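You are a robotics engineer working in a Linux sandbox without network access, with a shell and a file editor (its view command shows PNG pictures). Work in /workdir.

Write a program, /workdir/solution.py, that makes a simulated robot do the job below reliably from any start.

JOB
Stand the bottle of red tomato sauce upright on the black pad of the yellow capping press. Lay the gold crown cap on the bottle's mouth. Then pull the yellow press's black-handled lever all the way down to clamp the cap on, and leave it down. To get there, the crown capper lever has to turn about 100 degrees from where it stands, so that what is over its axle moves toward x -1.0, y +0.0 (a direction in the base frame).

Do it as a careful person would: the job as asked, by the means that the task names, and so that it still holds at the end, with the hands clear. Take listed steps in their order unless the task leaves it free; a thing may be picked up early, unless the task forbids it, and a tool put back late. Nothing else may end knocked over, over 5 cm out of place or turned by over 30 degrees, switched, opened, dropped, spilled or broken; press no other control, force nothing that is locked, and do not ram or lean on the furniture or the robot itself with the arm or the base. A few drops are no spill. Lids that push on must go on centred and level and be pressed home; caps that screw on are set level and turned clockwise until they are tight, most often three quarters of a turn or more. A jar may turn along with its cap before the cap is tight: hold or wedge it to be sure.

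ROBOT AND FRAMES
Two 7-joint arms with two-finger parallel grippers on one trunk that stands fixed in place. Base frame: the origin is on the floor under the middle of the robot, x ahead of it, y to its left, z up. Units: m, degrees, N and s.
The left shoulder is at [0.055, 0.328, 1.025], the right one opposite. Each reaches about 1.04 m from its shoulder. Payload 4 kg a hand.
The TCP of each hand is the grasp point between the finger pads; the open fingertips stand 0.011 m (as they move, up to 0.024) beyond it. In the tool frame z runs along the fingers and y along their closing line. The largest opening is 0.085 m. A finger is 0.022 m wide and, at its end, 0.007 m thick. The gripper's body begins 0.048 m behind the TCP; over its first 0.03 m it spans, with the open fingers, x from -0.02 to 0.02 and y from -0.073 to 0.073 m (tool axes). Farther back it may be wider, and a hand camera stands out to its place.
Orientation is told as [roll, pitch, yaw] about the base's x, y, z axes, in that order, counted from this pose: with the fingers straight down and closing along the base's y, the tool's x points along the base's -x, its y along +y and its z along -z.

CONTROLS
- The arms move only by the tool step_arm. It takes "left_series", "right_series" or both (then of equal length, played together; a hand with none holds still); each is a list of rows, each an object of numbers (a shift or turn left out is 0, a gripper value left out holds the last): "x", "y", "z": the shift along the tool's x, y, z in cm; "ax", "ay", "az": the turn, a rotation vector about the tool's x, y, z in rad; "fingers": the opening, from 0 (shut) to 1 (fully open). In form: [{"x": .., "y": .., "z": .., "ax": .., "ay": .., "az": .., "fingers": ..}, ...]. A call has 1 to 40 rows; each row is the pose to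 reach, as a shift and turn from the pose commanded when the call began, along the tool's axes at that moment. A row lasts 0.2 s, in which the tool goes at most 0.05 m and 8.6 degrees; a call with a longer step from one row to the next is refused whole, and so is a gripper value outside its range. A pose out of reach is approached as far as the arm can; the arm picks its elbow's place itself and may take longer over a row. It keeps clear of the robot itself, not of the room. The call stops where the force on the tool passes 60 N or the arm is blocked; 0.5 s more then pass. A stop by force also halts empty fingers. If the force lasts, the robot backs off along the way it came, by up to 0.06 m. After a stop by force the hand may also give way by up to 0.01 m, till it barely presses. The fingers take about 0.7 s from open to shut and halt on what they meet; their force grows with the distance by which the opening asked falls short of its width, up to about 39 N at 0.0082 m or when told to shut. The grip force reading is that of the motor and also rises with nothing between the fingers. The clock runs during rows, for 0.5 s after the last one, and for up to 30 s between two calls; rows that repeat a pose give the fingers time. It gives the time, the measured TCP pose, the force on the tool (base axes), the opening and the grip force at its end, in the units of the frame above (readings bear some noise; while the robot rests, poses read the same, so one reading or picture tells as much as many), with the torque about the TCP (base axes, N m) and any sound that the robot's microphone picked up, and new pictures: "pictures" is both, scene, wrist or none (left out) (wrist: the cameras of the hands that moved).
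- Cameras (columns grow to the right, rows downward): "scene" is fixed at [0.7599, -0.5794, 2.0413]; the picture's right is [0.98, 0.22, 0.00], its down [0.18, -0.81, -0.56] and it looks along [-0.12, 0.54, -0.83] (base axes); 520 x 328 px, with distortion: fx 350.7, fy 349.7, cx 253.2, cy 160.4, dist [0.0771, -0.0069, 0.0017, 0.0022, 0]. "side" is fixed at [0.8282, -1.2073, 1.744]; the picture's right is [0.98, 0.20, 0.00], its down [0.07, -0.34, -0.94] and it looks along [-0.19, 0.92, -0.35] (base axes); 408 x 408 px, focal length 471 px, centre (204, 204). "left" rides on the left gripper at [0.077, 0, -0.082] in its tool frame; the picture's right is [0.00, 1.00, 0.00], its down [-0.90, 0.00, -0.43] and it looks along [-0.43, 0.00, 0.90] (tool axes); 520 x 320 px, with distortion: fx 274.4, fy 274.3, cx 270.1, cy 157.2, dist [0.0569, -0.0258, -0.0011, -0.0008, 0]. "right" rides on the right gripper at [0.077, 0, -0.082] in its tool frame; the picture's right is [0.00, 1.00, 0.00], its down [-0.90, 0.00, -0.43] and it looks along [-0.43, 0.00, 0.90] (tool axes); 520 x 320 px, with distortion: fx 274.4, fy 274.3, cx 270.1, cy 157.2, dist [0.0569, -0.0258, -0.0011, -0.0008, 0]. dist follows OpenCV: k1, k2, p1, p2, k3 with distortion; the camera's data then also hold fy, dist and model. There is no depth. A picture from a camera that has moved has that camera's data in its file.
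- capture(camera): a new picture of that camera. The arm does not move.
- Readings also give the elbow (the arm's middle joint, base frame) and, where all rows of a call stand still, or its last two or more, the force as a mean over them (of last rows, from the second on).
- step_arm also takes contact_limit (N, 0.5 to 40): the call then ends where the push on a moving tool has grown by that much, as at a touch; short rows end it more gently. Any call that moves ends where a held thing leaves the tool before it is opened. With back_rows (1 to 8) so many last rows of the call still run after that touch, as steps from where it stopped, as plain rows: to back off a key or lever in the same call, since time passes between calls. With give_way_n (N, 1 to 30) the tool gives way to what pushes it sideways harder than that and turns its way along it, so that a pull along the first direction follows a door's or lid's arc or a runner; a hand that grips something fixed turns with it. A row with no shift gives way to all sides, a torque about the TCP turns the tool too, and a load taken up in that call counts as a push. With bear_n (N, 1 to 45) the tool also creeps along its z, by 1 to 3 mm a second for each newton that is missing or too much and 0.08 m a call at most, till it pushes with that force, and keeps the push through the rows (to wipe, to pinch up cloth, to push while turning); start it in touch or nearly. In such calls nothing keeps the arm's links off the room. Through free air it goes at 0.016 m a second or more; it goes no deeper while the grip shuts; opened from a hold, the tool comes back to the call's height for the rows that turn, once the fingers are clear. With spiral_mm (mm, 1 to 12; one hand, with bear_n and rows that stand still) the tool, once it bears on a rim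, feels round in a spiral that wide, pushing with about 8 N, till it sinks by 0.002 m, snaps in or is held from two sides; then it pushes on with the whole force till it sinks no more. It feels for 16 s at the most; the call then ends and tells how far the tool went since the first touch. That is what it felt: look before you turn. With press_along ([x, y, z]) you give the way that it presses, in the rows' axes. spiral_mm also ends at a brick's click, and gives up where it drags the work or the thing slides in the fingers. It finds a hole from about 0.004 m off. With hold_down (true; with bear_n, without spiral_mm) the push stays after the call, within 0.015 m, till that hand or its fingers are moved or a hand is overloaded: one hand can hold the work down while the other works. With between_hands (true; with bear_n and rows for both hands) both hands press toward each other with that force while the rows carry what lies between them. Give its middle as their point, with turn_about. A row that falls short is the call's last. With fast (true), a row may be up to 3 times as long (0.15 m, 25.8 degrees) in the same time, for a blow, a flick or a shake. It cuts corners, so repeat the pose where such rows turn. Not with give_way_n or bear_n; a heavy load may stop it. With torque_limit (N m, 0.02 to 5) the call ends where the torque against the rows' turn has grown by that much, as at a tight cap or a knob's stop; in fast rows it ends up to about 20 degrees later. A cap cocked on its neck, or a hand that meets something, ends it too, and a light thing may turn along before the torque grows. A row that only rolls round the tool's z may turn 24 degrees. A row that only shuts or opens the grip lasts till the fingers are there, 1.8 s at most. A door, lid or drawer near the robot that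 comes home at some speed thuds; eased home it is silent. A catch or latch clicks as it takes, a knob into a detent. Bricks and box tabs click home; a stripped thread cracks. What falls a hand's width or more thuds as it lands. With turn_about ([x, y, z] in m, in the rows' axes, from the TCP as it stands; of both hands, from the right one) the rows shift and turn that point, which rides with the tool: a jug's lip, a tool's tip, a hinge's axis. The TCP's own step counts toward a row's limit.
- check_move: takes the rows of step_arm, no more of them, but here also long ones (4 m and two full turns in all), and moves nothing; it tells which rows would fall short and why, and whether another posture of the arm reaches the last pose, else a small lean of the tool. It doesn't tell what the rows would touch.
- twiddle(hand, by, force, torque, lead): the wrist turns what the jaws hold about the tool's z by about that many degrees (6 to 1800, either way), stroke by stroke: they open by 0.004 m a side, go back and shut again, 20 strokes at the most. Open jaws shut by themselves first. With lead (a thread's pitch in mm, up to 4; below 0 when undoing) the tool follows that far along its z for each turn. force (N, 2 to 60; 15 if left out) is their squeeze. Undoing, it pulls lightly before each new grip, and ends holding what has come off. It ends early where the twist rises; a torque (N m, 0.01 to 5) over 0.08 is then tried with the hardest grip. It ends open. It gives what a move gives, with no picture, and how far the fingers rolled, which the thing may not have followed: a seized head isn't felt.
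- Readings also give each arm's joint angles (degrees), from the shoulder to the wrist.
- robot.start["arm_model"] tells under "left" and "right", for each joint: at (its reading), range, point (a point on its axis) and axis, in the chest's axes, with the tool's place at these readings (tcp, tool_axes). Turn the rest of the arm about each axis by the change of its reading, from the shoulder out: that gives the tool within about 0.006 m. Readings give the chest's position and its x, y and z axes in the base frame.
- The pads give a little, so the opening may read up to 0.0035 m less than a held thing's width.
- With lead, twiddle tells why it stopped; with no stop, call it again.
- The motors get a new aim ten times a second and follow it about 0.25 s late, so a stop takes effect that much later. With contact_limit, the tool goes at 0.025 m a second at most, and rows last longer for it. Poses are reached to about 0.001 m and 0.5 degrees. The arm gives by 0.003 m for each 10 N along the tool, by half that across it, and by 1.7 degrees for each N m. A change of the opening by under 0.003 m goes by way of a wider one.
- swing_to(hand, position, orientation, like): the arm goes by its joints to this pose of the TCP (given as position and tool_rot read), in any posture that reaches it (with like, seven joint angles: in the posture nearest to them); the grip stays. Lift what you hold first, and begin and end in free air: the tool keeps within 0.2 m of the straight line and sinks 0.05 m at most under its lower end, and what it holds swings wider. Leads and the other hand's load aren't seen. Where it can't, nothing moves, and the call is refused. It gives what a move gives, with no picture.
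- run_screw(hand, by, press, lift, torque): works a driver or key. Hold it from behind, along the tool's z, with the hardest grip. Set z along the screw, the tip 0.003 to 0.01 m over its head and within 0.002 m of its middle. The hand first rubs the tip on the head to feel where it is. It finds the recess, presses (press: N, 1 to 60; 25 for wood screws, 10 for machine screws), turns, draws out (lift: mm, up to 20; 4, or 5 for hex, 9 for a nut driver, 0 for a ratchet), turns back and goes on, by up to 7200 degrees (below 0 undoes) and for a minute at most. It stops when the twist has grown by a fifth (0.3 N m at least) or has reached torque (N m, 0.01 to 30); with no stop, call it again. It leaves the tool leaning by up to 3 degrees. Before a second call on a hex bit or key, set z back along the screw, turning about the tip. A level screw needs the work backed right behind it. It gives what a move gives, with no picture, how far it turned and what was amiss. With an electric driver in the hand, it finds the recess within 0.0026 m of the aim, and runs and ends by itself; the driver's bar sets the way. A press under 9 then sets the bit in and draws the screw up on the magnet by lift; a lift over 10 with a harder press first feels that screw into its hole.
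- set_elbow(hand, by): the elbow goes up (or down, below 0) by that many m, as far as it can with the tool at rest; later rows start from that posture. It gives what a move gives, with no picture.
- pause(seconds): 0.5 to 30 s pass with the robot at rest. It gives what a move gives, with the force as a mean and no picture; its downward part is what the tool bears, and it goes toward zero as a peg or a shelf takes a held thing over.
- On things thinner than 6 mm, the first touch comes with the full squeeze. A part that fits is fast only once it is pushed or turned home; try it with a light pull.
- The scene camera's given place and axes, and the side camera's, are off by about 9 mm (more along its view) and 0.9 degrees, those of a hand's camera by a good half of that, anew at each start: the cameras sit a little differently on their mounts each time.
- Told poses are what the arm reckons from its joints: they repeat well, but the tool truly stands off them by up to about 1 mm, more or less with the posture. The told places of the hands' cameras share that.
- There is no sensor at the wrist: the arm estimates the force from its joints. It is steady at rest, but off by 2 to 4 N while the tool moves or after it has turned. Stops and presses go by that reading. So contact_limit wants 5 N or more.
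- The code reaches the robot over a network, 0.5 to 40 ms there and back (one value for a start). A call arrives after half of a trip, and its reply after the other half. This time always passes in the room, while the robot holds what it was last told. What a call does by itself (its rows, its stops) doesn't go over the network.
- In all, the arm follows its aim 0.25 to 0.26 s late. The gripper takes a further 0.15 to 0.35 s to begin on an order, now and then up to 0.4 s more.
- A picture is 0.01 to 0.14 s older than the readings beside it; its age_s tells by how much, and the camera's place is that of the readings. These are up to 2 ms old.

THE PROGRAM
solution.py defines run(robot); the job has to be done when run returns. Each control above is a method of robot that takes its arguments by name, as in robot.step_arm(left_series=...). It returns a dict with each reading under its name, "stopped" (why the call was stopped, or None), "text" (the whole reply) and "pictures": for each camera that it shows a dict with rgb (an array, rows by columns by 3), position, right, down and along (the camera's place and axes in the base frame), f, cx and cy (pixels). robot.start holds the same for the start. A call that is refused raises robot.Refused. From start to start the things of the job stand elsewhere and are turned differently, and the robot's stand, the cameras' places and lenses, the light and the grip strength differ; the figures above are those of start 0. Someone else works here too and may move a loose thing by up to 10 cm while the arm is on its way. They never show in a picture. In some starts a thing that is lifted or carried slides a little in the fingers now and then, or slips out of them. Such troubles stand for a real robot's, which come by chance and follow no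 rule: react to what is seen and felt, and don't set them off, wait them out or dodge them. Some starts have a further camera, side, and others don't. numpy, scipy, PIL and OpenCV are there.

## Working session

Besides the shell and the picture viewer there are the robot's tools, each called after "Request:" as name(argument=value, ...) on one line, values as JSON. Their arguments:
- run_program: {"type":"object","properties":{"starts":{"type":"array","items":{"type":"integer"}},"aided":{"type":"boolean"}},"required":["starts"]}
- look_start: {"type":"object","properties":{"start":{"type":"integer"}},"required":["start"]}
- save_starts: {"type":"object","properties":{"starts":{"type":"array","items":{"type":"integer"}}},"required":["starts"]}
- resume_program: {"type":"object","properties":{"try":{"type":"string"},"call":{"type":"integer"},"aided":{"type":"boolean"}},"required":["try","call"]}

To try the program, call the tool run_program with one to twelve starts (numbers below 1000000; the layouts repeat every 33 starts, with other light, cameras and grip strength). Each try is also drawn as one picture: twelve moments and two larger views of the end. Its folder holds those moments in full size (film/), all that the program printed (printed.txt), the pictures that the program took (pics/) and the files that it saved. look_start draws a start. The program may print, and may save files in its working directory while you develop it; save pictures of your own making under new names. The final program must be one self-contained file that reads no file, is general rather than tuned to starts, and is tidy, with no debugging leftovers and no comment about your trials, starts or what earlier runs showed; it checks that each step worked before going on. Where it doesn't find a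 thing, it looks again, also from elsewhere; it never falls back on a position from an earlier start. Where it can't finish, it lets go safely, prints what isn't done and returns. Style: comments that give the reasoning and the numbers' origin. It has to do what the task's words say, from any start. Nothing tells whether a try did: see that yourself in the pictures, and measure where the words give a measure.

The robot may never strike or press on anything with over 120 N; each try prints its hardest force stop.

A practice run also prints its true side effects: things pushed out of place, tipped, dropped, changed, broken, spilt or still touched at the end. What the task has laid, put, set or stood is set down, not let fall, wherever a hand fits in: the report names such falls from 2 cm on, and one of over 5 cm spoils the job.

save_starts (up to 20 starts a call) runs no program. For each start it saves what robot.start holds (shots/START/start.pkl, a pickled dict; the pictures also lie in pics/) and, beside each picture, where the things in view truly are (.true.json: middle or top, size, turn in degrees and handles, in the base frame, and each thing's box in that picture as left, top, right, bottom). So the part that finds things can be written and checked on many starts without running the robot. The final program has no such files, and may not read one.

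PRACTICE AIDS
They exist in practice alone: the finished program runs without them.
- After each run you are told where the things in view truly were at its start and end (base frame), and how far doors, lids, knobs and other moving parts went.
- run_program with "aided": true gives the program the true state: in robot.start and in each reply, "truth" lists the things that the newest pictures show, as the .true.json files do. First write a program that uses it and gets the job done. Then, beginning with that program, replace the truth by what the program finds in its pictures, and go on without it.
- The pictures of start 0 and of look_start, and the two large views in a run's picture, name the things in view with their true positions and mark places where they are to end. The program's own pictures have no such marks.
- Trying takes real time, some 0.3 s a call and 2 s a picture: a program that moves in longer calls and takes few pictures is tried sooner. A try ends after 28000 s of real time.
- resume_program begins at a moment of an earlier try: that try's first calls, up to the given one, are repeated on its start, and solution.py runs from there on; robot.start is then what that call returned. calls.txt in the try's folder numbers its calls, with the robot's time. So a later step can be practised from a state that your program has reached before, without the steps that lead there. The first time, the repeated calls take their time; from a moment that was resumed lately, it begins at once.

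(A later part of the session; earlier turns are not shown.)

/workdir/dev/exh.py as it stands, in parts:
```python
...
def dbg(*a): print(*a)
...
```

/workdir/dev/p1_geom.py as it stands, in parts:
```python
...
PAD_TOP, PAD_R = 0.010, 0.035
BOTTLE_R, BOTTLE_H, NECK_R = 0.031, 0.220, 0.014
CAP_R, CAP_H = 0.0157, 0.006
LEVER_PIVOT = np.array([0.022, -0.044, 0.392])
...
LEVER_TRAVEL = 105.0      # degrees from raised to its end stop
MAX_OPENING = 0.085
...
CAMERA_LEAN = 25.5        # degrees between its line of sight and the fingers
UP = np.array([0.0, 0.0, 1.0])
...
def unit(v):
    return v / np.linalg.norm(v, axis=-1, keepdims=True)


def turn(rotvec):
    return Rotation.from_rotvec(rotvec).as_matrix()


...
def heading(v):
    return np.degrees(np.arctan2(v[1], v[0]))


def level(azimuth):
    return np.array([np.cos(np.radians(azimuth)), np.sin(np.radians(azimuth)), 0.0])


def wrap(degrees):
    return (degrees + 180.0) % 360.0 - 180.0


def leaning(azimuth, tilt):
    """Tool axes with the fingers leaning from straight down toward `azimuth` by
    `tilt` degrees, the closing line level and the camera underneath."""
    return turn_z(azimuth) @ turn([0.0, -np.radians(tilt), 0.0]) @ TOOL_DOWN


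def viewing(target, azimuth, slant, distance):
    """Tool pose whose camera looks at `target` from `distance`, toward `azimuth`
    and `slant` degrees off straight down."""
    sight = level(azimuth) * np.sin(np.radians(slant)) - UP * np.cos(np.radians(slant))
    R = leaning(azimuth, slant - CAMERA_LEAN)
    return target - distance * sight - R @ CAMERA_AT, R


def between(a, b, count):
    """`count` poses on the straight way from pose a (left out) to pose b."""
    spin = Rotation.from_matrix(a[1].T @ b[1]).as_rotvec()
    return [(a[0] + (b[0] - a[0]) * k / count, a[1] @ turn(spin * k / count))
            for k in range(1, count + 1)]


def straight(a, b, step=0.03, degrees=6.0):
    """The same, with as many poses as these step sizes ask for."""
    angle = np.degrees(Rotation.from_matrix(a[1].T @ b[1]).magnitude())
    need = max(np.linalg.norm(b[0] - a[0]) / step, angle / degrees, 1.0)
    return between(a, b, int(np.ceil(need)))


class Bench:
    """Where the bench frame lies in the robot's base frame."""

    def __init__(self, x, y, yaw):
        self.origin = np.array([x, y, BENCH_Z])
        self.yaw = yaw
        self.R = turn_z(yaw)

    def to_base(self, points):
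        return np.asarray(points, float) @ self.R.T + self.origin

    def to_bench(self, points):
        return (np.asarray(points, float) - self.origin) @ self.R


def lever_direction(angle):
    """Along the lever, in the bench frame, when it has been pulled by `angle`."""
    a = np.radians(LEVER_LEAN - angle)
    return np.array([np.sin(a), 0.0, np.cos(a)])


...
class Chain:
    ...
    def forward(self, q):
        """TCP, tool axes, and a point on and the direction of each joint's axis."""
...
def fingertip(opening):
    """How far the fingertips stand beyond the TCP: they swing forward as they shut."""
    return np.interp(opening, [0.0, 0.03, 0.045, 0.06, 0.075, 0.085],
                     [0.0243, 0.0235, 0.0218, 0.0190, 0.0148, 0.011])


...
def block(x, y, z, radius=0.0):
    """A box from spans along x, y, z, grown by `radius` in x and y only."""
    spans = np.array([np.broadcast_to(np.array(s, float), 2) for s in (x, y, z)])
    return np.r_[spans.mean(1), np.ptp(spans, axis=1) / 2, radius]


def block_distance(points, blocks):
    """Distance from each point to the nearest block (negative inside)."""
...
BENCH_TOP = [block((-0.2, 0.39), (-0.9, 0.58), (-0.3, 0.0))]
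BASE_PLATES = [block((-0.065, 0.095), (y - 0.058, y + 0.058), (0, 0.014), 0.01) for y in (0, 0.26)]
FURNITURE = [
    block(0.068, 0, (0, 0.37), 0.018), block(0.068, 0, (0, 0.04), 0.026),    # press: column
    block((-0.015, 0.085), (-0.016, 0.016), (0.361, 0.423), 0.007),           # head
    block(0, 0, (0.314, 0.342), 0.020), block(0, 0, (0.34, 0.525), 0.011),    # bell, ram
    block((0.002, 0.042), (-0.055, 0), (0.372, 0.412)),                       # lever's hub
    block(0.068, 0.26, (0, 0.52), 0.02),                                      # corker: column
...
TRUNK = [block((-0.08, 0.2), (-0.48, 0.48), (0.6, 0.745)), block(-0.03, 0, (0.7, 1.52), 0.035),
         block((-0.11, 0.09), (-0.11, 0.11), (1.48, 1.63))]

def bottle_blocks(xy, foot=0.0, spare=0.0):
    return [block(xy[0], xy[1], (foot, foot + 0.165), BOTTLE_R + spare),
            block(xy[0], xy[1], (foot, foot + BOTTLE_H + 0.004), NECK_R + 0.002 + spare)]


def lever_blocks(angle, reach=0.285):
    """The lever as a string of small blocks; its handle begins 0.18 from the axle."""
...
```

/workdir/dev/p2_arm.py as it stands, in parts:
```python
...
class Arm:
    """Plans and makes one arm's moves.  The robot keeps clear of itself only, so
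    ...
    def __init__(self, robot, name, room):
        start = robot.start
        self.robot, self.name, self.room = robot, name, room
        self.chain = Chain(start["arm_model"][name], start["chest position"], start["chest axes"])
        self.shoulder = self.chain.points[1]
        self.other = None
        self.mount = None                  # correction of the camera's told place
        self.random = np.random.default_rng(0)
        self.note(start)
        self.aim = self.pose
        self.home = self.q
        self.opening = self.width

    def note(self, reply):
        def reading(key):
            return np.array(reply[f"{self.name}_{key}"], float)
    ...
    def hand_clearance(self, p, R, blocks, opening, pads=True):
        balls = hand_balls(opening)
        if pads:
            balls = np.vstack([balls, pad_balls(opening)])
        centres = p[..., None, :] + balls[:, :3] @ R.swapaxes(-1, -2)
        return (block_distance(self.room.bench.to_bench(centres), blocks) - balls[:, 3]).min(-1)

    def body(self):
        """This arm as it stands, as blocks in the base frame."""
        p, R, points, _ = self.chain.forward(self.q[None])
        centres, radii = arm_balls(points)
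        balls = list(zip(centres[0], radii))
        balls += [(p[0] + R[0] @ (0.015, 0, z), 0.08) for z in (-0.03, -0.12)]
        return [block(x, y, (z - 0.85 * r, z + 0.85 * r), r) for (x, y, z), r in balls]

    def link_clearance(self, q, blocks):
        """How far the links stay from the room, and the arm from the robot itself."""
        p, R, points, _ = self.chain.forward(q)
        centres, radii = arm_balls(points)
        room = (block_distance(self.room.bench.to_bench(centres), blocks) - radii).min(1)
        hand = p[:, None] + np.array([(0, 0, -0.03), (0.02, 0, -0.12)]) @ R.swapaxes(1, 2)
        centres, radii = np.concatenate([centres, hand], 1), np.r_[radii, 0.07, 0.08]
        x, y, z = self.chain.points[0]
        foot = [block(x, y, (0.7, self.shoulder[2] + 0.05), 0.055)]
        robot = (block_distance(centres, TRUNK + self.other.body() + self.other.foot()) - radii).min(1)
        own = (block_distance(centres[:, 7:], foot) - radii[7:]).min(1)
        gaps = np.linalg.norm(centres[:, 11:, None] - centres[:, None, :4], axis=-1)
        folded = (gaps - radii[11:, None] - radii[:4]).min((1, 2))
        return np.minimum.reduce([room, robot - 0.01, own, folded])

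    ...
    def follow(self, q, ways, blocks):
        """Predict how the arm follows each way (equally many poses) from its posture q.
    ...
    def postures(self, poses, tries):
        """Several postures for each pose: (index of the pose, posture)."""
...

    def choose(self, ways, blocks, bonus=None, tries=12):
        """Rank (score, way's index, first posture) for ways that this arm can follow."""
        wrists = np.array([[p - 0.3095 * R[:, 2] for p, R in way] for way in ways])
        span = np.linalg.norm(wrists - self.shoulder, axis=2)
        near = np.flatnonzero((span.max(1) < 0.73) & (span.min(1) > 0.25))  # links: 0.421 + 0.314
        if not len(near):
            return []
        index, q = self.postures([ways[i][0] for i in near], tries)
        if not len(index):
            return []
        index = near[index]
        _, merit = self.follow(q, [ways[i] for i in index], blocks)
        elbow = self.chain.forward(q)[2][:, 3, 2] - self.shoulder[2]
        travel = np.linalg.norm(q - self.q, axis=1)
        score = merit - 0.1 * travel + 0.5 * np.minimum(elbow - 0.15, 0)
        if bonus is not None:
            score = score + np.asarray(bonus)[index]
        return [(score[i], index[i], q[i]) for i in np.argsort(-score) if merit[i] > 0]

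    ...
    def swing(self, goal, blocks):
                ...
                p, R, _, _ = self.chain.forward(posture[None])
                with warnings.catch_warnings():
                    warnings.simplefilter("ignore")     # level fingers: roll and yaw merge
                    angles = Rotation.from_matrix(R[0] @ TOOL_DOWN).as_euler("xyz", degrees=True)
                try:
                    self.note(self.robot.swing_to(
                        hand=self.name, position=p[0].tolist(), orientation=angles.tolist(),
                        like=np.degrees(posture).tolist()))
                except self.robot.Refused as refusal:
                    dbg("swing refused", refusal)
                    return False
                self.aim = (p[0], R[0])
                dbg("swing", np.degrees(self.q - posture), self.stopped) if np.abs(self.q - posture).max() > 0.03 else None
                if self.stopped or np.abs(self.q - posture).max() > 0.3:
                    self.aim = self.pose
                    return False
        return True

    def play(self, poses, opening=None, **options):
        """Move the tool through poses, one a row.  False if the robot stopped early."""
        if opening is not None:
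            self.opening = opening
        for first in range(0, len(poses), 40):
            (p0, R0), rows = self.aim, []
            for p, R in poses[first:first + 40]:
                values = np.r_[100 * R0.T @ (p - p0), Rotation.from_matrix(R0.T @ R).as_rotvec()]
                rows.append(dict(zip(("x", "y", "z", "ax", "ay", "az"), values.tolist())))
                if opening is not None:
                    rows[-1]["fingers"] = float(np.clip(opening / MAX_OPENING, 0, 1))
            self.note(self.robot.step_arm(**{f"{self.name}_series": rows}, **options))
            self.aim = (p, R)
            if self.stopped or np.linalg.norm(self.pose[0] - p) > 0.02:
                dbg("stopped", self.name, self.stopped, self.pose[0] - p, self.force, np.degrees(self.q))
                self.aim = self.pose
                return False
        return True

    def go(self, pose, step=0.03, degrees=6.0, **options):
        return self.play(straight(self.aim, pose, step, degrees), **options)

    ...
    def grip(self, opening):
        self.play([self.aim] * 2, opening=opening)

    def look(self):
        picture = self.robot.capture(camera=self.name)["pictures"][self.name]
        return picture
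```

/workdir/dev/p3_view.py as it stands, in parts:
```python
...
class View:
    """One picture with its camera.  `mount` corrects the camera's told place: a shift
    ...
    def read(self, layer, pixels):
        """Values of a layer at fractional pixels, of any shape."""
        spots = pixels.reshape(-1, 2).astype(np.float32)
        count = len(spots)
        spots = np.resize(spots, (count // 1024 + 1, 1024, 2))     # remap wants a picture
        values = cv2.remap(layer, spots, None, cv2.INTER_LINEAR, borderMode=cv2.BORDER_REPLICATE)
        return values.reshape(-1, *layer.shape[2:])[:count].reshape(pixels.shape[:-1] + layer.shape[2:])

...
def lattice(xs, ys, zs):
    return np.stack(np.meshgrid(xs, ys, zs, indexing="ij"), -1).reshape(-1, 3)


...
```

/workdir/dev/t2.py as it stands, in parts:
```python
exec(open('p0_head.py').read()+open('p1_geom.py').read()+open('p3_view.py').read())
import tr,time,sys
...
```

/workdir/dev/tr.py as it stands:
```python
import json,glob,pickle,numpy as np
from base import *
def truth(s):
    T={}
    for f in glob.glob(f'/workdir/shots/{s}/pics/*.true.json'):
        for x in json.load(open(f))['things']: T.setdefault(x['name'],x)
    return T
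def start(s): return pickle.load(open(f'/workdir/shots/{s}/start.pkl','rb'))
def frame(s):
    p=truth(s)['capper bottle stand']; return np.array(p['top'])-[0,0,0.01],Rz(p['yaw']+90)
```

```bash
cd /workdir/dev; python3 - <<'E'
s=open('p2_arm.py').read()
s=s.replace('''                except self.robot.Refused as refusal:
                    dbg("swing refused", refusal)
''','''                except self.robot.Refused:
''')
s=s.replace('''                dbg("swing", np.degrees(self.q - posture), self.stopped) if np.abs(self.q - posture).max() > 0.03 else None
''','')
s=s.replace('''                dbg("stopped", self.name, self.stopped, self.pose[0] - p, self.force, np.degrees(self.q))
''','')
s=s.replace('''        """This arm as it stands, as blocks in the base frame."""
        p, R, points, _ = self.chain.forward(self.q[None])''','''        """This arm where it rests while the other one works, as blocks in the base frame."""
        p, R, points, _ = self.chain.forward(self.home[None])''')
s=s.replace('''        return [block(x, y, (z - 0.85 * r, z + 0.85 * r), r) for (x, y, z), r in balls]
''','''        return [block(x, y, (z - 0.85 * r, z + 0.85 * r), r) for (x, y, z), r in balls] + self.foot()
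''')
s=s.replace('''        x, y, z = self.chain.points[0]
        foot = [block(x, y, (0.7, self.shoulder[2] + 0.05), 0.055)]
        robot = (block_distance(centres, TRUNK + self.other.body() + self.other.foot()) - radii).min(1)
        own = (block_distance(centres[:, 7:], foot) - radii[7:]).min(1)''','''        robot = (block_distance(centres, TRUNK + self.other.resting) - radii).min(1)
        own = (block_distance(centres[:, 7:], self.foot()) - radii[7:]).min(1)''')
s=s.replace('''        self.home = self.q
''','''        self.home = self.q
        self.resting = self.body()
''')
s=s[:s.index("    def look(self):")]+'''    def rest_force(self):
        """The force on the tool as a mean at rest, which is steadier than one reading."""
        self.note(self.robot.pause(seconds=0.5))
        return self.force

    def look(self):
        return View(self.robot.capture(camera=self.name)["pictures"][self.name], self.mount)
'''
old=s[s.index("    def choose(self"):s.index("        _, merit = self.follow(q, [ways[i] for i in index], blocks)")]
new='''    def reaches(self, poses):
        """A quick first test, by the wrist's distance from the shoulder (the two long
        links measure 0.421 and 0.314; the wrist lies 0.3095 behind the TCP)."""
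        span = np.linalg.norm([p - 0.3095 * R[:, 2] - self.shoulder for p, R in poses], axis=1)
        return span.max() < 0.73 and span.min() > 0.25

    def choose(self, ways, blocks, bonus, tries):
        """(score, way's index, first posture) for the ways that this arm can follow."""
        index, q = self.postures([way[0] for way in ways], tries)
        if not len(index):
            return []
'''
s=s.replace(old,new)
s=s.replace('''        score = merit - 0.1 * travel + 0.5 * np.minimum(elbow - 0.15, 0)
        if bonus is not None:
            score = score + np.asarray(bonus)[index]
        return [(score[i], index[i], q[i]) for i in np.argsort(-score) if merit[i] > 0]''','''        score = merit - 0.1 * travel + 0.5 * np.minimum(elbow - 0.15, 0) + np.asarray(bonus)[index]
        return [(score[i], index[i], q[i]) for i in np.flatnonzero(merit > 0)]''')
open('p2_arm.py','w').write(s)
s=open('p1_geom.py').read()
s=s.replace('''def viewing(target, azimuth, slant, distance):
    """Tool pose whose camera looks at `target` from `distance`, toward `azimuth`
    and `slant` degrees off straight down."""
    sight = level(azimuth) * np.sin(np.radians(slant)) - UP * np.cos(np.radians(slant))
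    R = leaning(azimuth, slant - CAMERA_LEAN)
''','''def viewing(target, azimuth, slant, distance, roll=0.0):
    """Tool pose whose camera looks at `target` from `distance`, toward `azimuth`
    and `slant` degrees off straight down, rolled about its line of sight."""
    sight = leaning(azimuth, slant)[:, 2]
    R = turn(np.radians(roll) * sight) @ leaning(azimuth, slant - CAMERA_LEAN)
''')
old=s[s.index("def between(a, b, count):"):s.index("class Bench:")]
new='''def angle_between(R, S):
    return np.degrees(np.arccos(np.clip((np.sum(R * S) - 1.0) / 2, -1.0, 1.0)))


def steps_between(a, b, step, degrees):
    """How many steps of at most these sizes lead from pose a to pose b."""
    need = max(np.linalg.norm(b[0] - a[0]) / step, angle_between(a[1], b[1]) / degrees, 1.0)
    return int(np.ceil(need))


def between(a, b, count):
    """`count` poses on the straight way from pose a (left out) to pose b."""
    share = np.arange(1, count + 1)[:, None] / count
    spin = Rotation.from_matrix(a[1].T @ b[1]).as_rotvec()
    return list(zip(a[0] + share * (b[0] - a[0]), a[1] @ turn(share * spin)))


def through(stations, step, degrees):
    """Poses in short steps along straight ways from station to station, the first left out."""
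    return [pose for a, b in zip(stations, stations[1:])
            for pose in between(a, b, steps_between(a, b, step, degrees))]


'''
s=s.replace(old,new)
s=s.replace('''        return (np.asarray(points, float) - self.origin) @ self.R
''','''        return (np.asarray(points, float) - self.origin) @ self.R

    def pose(self, point, R, tool_point=(0.0, 0.0, 0.0)):
        """The TCP's pose that puts a point of the tool at `point`, with tool axes R."""
        return self.to_base(point - R @ tool_point), self.R @ R
''')
s=s.replace('''def bottle_blocks(xy, foot=0.0, spare=0.0):
    return [block(xy[0], xy[1], (foot, foot + 0.165), BOTTLE_R + spare),
            block(xy[0], xy[1], (foot, foot + BOTTLE_H + 0.004), NECK_R + 0.002 + spare)]
''','''def bottle_blocks(foot, spare=0.0):
    """The bottle, with `spare` more all round; until it is found, wherever it might stand."""
    if foot is None:
        return [block((-0.2, 0.39), (-0.6, 0.5), (0, PAD_TOP + BOTTLE_H))]
    x, y, z = foot
    return [block(x, y, (z, z + 0.165), BOTTLE_R + spare),
            block(x, y, (z, z + BOTTLE_H + 0.004), NECK_R + 0.002 + spare)]
''')
open('p1_geom.py','w').write(s)
s=open('p2_arm.py').read()
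s=s.replace('''        return self.play(straight(self.aim, pose, step, degrees), **options)''','''        return self.play(through([self.aim, pose], step, degrees), **options)''')
open('p2_arm.py','w').write(s)
E
cat > p5_ways.py <<'E'

# ------------------------------------------------------------------ ways of the hand
# Each function lists the ways in which a step could be done, as (preference, stations):
# poses of the TCP that are joined by straight moves.  Places are in the bench frame.
ON_PAD = np.array([0.0, 0.0, PAD_TOP])
BOTTLE_GRIP = np.array([0.0, 0.0, 0.005])    # tool frame: where the bottle's axis crosses the pads
BOTTLE_CARRY = 0.030      # its foot over the bench: clears the plate's bolts, and a slip is short
CAP_GRIP = np.array([0.011, 0.0, fingertip(2 * CAP_R)])      # the pads' lowest corner
CAP_OPENING = 0.045
CAP_CARRY = 0.026
HANDLE_GRIP, HANDLE_AT = np.array([0.0, 0.0, 0.006]), 0.245  # from the axle, on its thickest part
HANDLE_OPENING = 0.07


def view_ways(bench, target, azimuths, slants, distances, rolls=(0,)):
    return [(0.0, [bench.pose(*viewing(target, azimuth, slant, distance, roll))])
            for azimuth in azimuths for slant in slants for distance in distances for roll in rolls]


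def detour(start, end, blocks, radius, height):
    """A point to pass between two places so that a carried upright thing stays clear:
    the midpoint if that will do, else the shortest way round."""
    vias = np.vstack([(start + end) / 2, lattice(np.arange(-0.15, 0.2, 0.03),
                                                 np.arange(-0.3, 0.4, 0.03), 0.0)])
    share = np.linspace(0.1, 1, 12)[:, None, None]
    track = np.concatenate([start + share * (vias - start), end + share * (vias - end)])
    track[..., 2] = height
    clearance = block_distance(track, blocks).min(0) - radius
    length = np.linalg.norm(vias - start, axis=1) + np.linalg.norm(vias - end, axis=1)
    length[0] -= 0.005
    return vias[np.argmax(20 * np.minimum(clearance, 0.012) - length)] * (1, 1, 0)


def bottle_ways(bench, foot):
    """Stations: far look, near look, grip, lifted, by way of, over the pad, set down, away.
    The fingers are nearly level and hold the body just over its centre of mass."""
    via = detour(foot, ON_PAD, FURNITURE, BOTTLE_R, 0.05)
    hold, carried = 0.1 * UP, (0.1 + BOTTLE_CARRY) * UP
    ways = []
    for tilt in (62, 70, 77):       # steeper meets the palm; flatter, the camera meets the plate
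        for take in range(-105, 106, 15):
            for put in range(-45, 61, 15):
                if abs(take - put) > 75:
                    continue
                R, S = leaning(take, tilt), leaning(put, tilt)
                for back, rise in ((0.16, 0.03), (0.11, 0.10)):
                    stations = [(foot + hold - back * level(take) + rise * UP, R),
                                (foot + hold - 0.08 * level(take) + 0.015 * UP, R),
                                (foot + hold, R), (foot * (1, 1, 0) + carried, R),
                                (via + carried, leaning((take + put) / 2, tilt)), (carried, S),
                                (ON_PAD + hold, S),
                                (ON_PAD + hold - 0.09 * level(put) + 0.015 * UP, S)]
                    liking = -0.002 * (abs(take - put) + abs(put)) - 0.01 * abs(tilt - 70) - 3 * rise
                    ways.append((liking, [bench.pose(p, T, BOTTLE_GRIP) for p, T in stations]))
    return ways


def cap_taking(cap, take, tilt):
    """Stations: far look, near look, grip."""
    R = leaning(take, tilt)
    return [(cap + 0.10 * UP - 0.04 * level(take), R), (cap + 0.035 * UP, R), (cap + 0.0007 * UP, R)]


def cap_ways(bench, cap, mouth):
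    """Stations: those of taking it, lifted, by way of, beside the bottle, risen, over the
    mouth.  Only at 45 degrees or flatter does the hand fit under the bell, and only so
    steep does its camera stay off the bench.  The cap travels low and rises last."""
    ways = []
    for take in range(-100, 121, 10):
        for put in range(-45, 61, 15):
            if abs(take - put) > 90:
                continue
            R, S = leaning(take, 45), leaning(put, 45)
            lifted = np.r_[cap[:2], max(CAP_CARRY, cap[2] + 0.012)]
            beside = np.r_[mouth[:2], lifted[2]] - 0.11 * level(put)
            vias = [((lifted + beside) / 2, leaning((take + put) / 2, 45))]
            vias += [(lifted - back * level(take), R) for back in (0.1, 0.22)]
            for k, via in enumerate(vias):
                stations = cap_taking(cap, take, 45) + [
                    (lifted, R), via, (beside, S), (np.r_[beside[:2], mouth[2] + 0.012], S),
                    (mouth + 0.008 * UP, S)]
                if via[0][0] > -0.17:       # not out over the bench's edge
                    liking = -0.002 * (abs(take - put) + abs(put)) - 0.1 * k
                    ways.append((liking, [bench.pose(p, T, CAP_GRIP) for p, T in stations]))
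    return ways


class Pull:
    """A way to hold the lever's handle through its swing.  The fingers point toward
    `azimuth`, their tilt goes from the first of `tilts` to the second, and they close
    square to the handle, which turns between the pads as it comes down."""

    def __init__(self, bench, azimuth, tilts, side):
        self.bench, self.azimuth, self.tilts, self.side = bench, azimuth, tilts, side

    def pose(self, angle, back=0.0):
        along = lever_direction(angle)
        fingers = leaning(self.azimuth, np.interp(angle, (0, LEVER_TRAVEL), self.tilts))[:, 2]
        closing = unit(np.cross(along, fingers)) if self.azimuth else np.array([0.0, 1.0, 0.0])
        closing = self.side * closing
        R = np.array([np.cross(closing, fingers), closing, fingers]).T
        return self.bench.pose(LEVER_PIVOT + HANDLE_AT * along - back * fingers, R, HANDLE_GRIP)

    def stations(self, start):
        arc = [self.pose(angle) for angle in np.linspace(start, LEVER_TRAVEL + 3, 10)]
        return [self.pose(start, 0.08)] + arc + [self.pose(LEVER_TRAVEL + 3, 0.08)]
E
cat > p6_job.py <<'E'

# ------------------------------------------------------------------ the job
class Job:
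    def __init__(self, robot):
        self.robot = robot
        self.arms = [Arm(robot, name, self) for name in ("left", "right")]
        self.arms[0].other, self.arms[1].other = self.arms[::-1]
        self.working = None       # the one arm that is away from its resting posture
        self.bench = None
        self.bottle = None        # middle of its foot, bench frame
        self.cap = None           # middle of its underside, bench frame
        self.lever = 0.0          # degrees pulled
        self.press_views = []     # (arm, view), for the calibration

    # ---- getting an arm to the work
    def room(self, bottle=True, lever=True, spare=0.0):
        blocks = BASE_PLATES + FURNITURE
        if bottle:
            blocks = blocks + bottle_blocks(self.bottle, spare)
        return blocks + lever_blocks(self.lever) if lever else blocks

    def rank(self, ways, blocks, opening, arms, gap):
        """(score, arm, way's index, first posture), best first, for the ways on which
        the hand stays `gap` clear of the blocks and which an arm can follow."""
        ranking, clearances = [], {}
        for arm in arms:
            near = [i for i, (_, stations) in enumerate(ways) if arm.reaches(stations)]
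            bonus = {}
            for i in near:
                if i not in clearances:
                    poses = ways[i][1][:1] + through(ways[i][1], 0.02, 8.0)
                    p, R = (np.array([pose[j] for pose in poses]) for j in (0, 1))
                    clearances[i] = arm.hand_clearance(p, R, blocks, opening).min()
                if clearances[i] > gap:
                    bonus[i] = ways[i][0] + 50 * min(clearances[i] - gap - 0.012, 0)
            order = sorted(bonus, key=bonus.get, reverse=True)
            found = []
            for first in range(0, len(order), 60):
                batch = order[first:first + 60]
                legs = [list(zip(ways[i][1], ways[i][1][1:])) for i in batch]
                counts = np.max([[steps_between(a, b, 0.06, 12.0) for a, b in leg] for leg in legs], 0)
                tracks = [ways[i][1][:1] + [pose for (a, b), count in zip(leg, counts)
                                            for pose in between(a, b, count)]
                          for i, leg in zip(batch, legs)]
                chosen = arm.choose(tracks, BENCH_TOP + self.room(), [bonus[i] for i in batch], 14)
                found += [(score + 0.3 * (arm is self.working), arm, batch[k], q) for score, k, q in chosen]
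                if len(found) >= 40:
                    break
            ranking += found
        return sorted(ranking, key=lambda entry: -entry[0])

    def swing(self, arm, posture):
        """Through open air, if possible wide of a loose bottle, which may have been moved."""
        if self.working not in (None, arm) and not self.park():
            return False
        self.working = arm
        return any(arm.swing(posture, BENCH_TOP + self.room(spare=spare)) for spare in (0.1, 0.0))

    def park(self):
        if self.working and self.swing(self.working, self.working.home):
            self.working = None
        return self.working is None

    def begin(self, ways, blocks, opening=MAX_OPENING, arms=None, gap=0.004):
        """Bring an arm to the first station of the best way: (arm, way's index), or None."""
        ranking = self.rank(ways, blocks, opening, arms or self.arms, gap)
        for _, arm, index, posture in ranking[:1] + ranking[1::max(1, len(ranking) // 6)]:
            if self.swing(arm, posture) and arm.go(ways[index][1][0], opening=opening):
                return arm, index
        return None
E
cat > t3.py <<'E'
import sys
for f in ('p0_head','p1_geom','p3_view','p2_arm','p5_ways','p6_job'): exec(open(f+'.py').read())
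import tr,time
class Rob: pass
def mk(s):
    r=Rob();r.start=tr.start(s);J=Job(r);T=tr.truth(s);p=T['capper bottle stand'];J.bench=Bench(p['top'][0],p['top'][1],p['yaw']+90)
    b=J.bench.to_bench(T['sauce bottle']['centre'])*(1,1,0);c=J.bench.to_bench(T['crown cap']['centre'])*(1,1,0)
    return J,b,c
def show(J,ways,blocks,op,gap=0.004,j=(2,-2)):
    t=time.time();R=J.rank(ways,blocks,op,J.arms,gap);o=''
    for a in J.arms:
        r=[x for x in R if x[1] is a]
        if r:
            st=ways[r[0][2]][1];o+=' %s %5.2f %4.0f %4.0f'%(a.name[0],r[0][0],*[wrap(heading(st[min(k,len(st)-1)][1][:,2])-J.bench.yaw) for k in j])
        else: o+=' %s   ---          '%a.name[0]
    return o+' %.1fs'%(time.time()-t)
if __name__=='__main__':
  for s in map(int,sys.argv[1:]):
    J,b,c=mk(s);J.bottle=b
    o='%2d B'%s+show(J,bottle_ways(J.bench,b),J.room(bottle=False),0.085)
    J.bottle=ON_PAD
    o+=' | C'+show(J,cap_ways(J.bench,c,ON_PAD+BOTTLE_H*UP),J.room(bottle=False)+bottle_blocks(ON_PAD-0.006*UP),CAP_OPENING,0.002)
    pulls=[Pull(J.bench,az,t,sd) for az in (0,-60,-40,40,60,80) for t in ((80,60),(90,75),(100,75),(90,90),(110,90)) for sd in (1,-1)]
    ways=[(0,p.stations(0)) for p in pulls]
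    rm=J.room;J.room=lambda **k:rm(lever=False)
    o+=' | L'+show(J,ways,J.room(),0.07)
    print(o,flush=True)
E
(OMP_NUM_THREADS=1 python3 t3.py $(seq 0 16) > /tmp/a.txt 2>&1 &  OMP_NUM_THREADS=1 python3 t3.py $(seq 17 32) > /tmp/b.txt 2>&1; wait); cat /tmp/a.txt /tmp/b.txt
```

```text
 0 B l  0.54  -45  -30 r  0.59   30    0 1.1s | C l  0.09  -20  -15 r   ---           0.5s | L l   ---           r  0.77   40   40 0.1s
 1 B l  0.45  -30  -15 r  0.53   15    0 1.0s | C l -0.10   10    0 r   ---           0.3s | L l -0.06    0    0 r  0.67   80   80 0.2s
 2 B l  0.50  -45  -15 r   ---           0.7s | C l  0.32  -20  -15 r   ---           0.6s | L l  0.77   80   80 r   ---           0.3s
 3 B l  0.20  -15   15 r  0.60   15   15 0.8s | C l -0.12   20  -15 r   ---           0.3s | L l -0.07  -40  -40 r  0.75   60   60 0.3s
 4 B l  0.67  -45  -30 r   ---           0.6s | C l  0.36  -20  -15 r   ---           0.6s | L l  0.79   80   80 r   ---           0.3s
 5 B l  0.53  -45  -15 r  0.59   30   15 1.0s | C l  0.19  -10  -15 r   ---           0.6s | L l  0.64    0    0 r  0.47   40   40 0.2s
 6 B l   ---           r  0.50  -30    0 0.5s | C l   ---           r  0.36  -10    0 0.5s | L l   ---           r  0.84   60   60 0.3s
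 7 B l  0.57  -15    0 r  0.59  -15   15 0.9s | C l -0.54  -10   15 r -0.02   50   45 0.4s | L l   ---           r  0.64   60   60 0.2s
 8 B l  0.59  -45  -15 r   ---           0.7s | C l  0.50  -10    0 r   ---           0.6s | L l  0.85    0    0 r   ---           0.3s
 9 B l  0.61   15   15 r  0.60    0   15 0.8s | C l -0.50   30   15 r   ---           0.2s | L l   ---           r  0.66   60   60 0.2s
10 B l -0.24  -45  -15 r -0.41  -45   30 0.6s | C l  0.47  -10    0 r   ---           0.8s | L l  0.67    0    0 r  0.58   40   40 0.2s
11 B l  0.58  -45    0 r   ---           0.8s | C l  0.53    0    0 r   ---           0.6s | L l  0.72    0    0 r   ---           0.2s
12 B l  0.60   15    0 r  0.61   15   15 0.7s | C l -0.56    0   15 r -0.06   50   45 0.3s | L l   ---           r  0.50   40   40 0.2s
13 B l  0.44  -15    0 r -0.31   15   15 1.2s | C l -0.50   20   15 r   ---           0.1s | L l   ---           r  0.54   80   80 0.2s
14 B l  0.60    0    0 r  0.62    0   15 0.8s | C l -0.51   20   15 r   ---           0.1s | L l   ---           r  0.66   60   60 0.2s
15 B l  0.59   15   15 r  0.63   15   15 0.9s | C l -0.50    0   15 r   ---           0.2s | L l   ---           r  0.66   60   60 0.2s
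16 B l   ---           r  0.59    0    0 0.5s | C l   ---           r  0.33  -10    0 0.5s | L l   ---           r  0.83   40   40 0.3s
17 B l  0.57  -45    0 r   ---           0.8s | C l  0.53    0    0 r   ---           0.6s | L l  0.72    0    0 r   ---           0.2s
18 B l  0.51  -60  -30 r  0.51   45  -15 1.0s | C l -0.35  -90  -45 r   ---           0.5s | L l  0.62  -40  -40 r  0.75   60   60 0.3s
19 B l  0.57  -15    0 r  0.58  -15   15 0.8s | C l -0.07   10    0 r  0.12   20   30 0.4s | L l -0.06    0    0 r  0.67   80   80 0.2s
20 B l  0.60  -45  -30 r   ---           0.7s | C l  0.52    0    0 r   ---           0.7s | L l  0.72    0    0 r   ---           0.2s
21 B l  0.60   15   15 r  0.63    0    0 0.9s | C l -0.10   10    0 r   ---           0.3s | L l -0.06    0    0 r  0.71   80   80 0.2s
22 B l  0.51  -60  -30 r  0.27   45   15 1.0s | C l   ---           r   ---           0.2s | L l  0.66    0    0 r  0.59   40   40 0.2s
23 B l  0.44  -15   30 r  0.51   30   45 0.9s | C l  0.16  -40  -45 r   ---           0.6s | L l  0.64  -40  -40 r   ---           0.2s
24 B l  0.48  -75  -45 r  0.34  -60  -15 0.9s | C l  0.44  -20    0 r  0.19   40   45 0.7s | L l  0.01  -40  -40 r  0.77   40   40 0.2s
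25 B l  0.39  -15  -15 r  0.52  -15   30 0.8s | C l   ---           r   ---           0.1s | L l   ---           r  0.66   60   60 0.2s
26 B l  0.22   15   15 r  0.60   15   15 0.8s | C l -0.21    0    0 r   ---           0.3s | L l -0.07    0    0 r  0.71   80   80 0.2s
27 B l   ---           r  0.54  -30    0 0.4s | C l   ---           r  0.28   40    0 0.5s | L l   ---           r  0.83   40   40 0.3s
28 B l  0.62    0    0 r  0.60    0   15 0.8s | C l -0.10   10    0 r -0.16   50   30 0.4s | L l -0.08    0    0 r  0.68   80   80 0.2s
29 B l  0.51  -60  -15 r  0.37   45    0 1.0s | C l  0.28  -20  -15 r   ---           0.8s | L l  0.64    0    0 r  0.47   40   40 0.2s
30 B l   ---           r  0.59    0   15 0.5s | C l -1.04   10   15 r   ---           0.1s | L l   ---           r  0.66   60   60 0.2s
31 B l  0.46  -30    0 r  0.58    0   15 0.9s | C l   ---           r   ---           0.2s | L l -0.19    0    0 r  0.71   80   80 0.3s
32 B l  0.06  -15   45 r  0.57   30   30 0.9s | C l  0.51    0    0 r  0.10   50   45 1.0s | L l  0.67    0    0 r  0.42   40   40 0.2s
```

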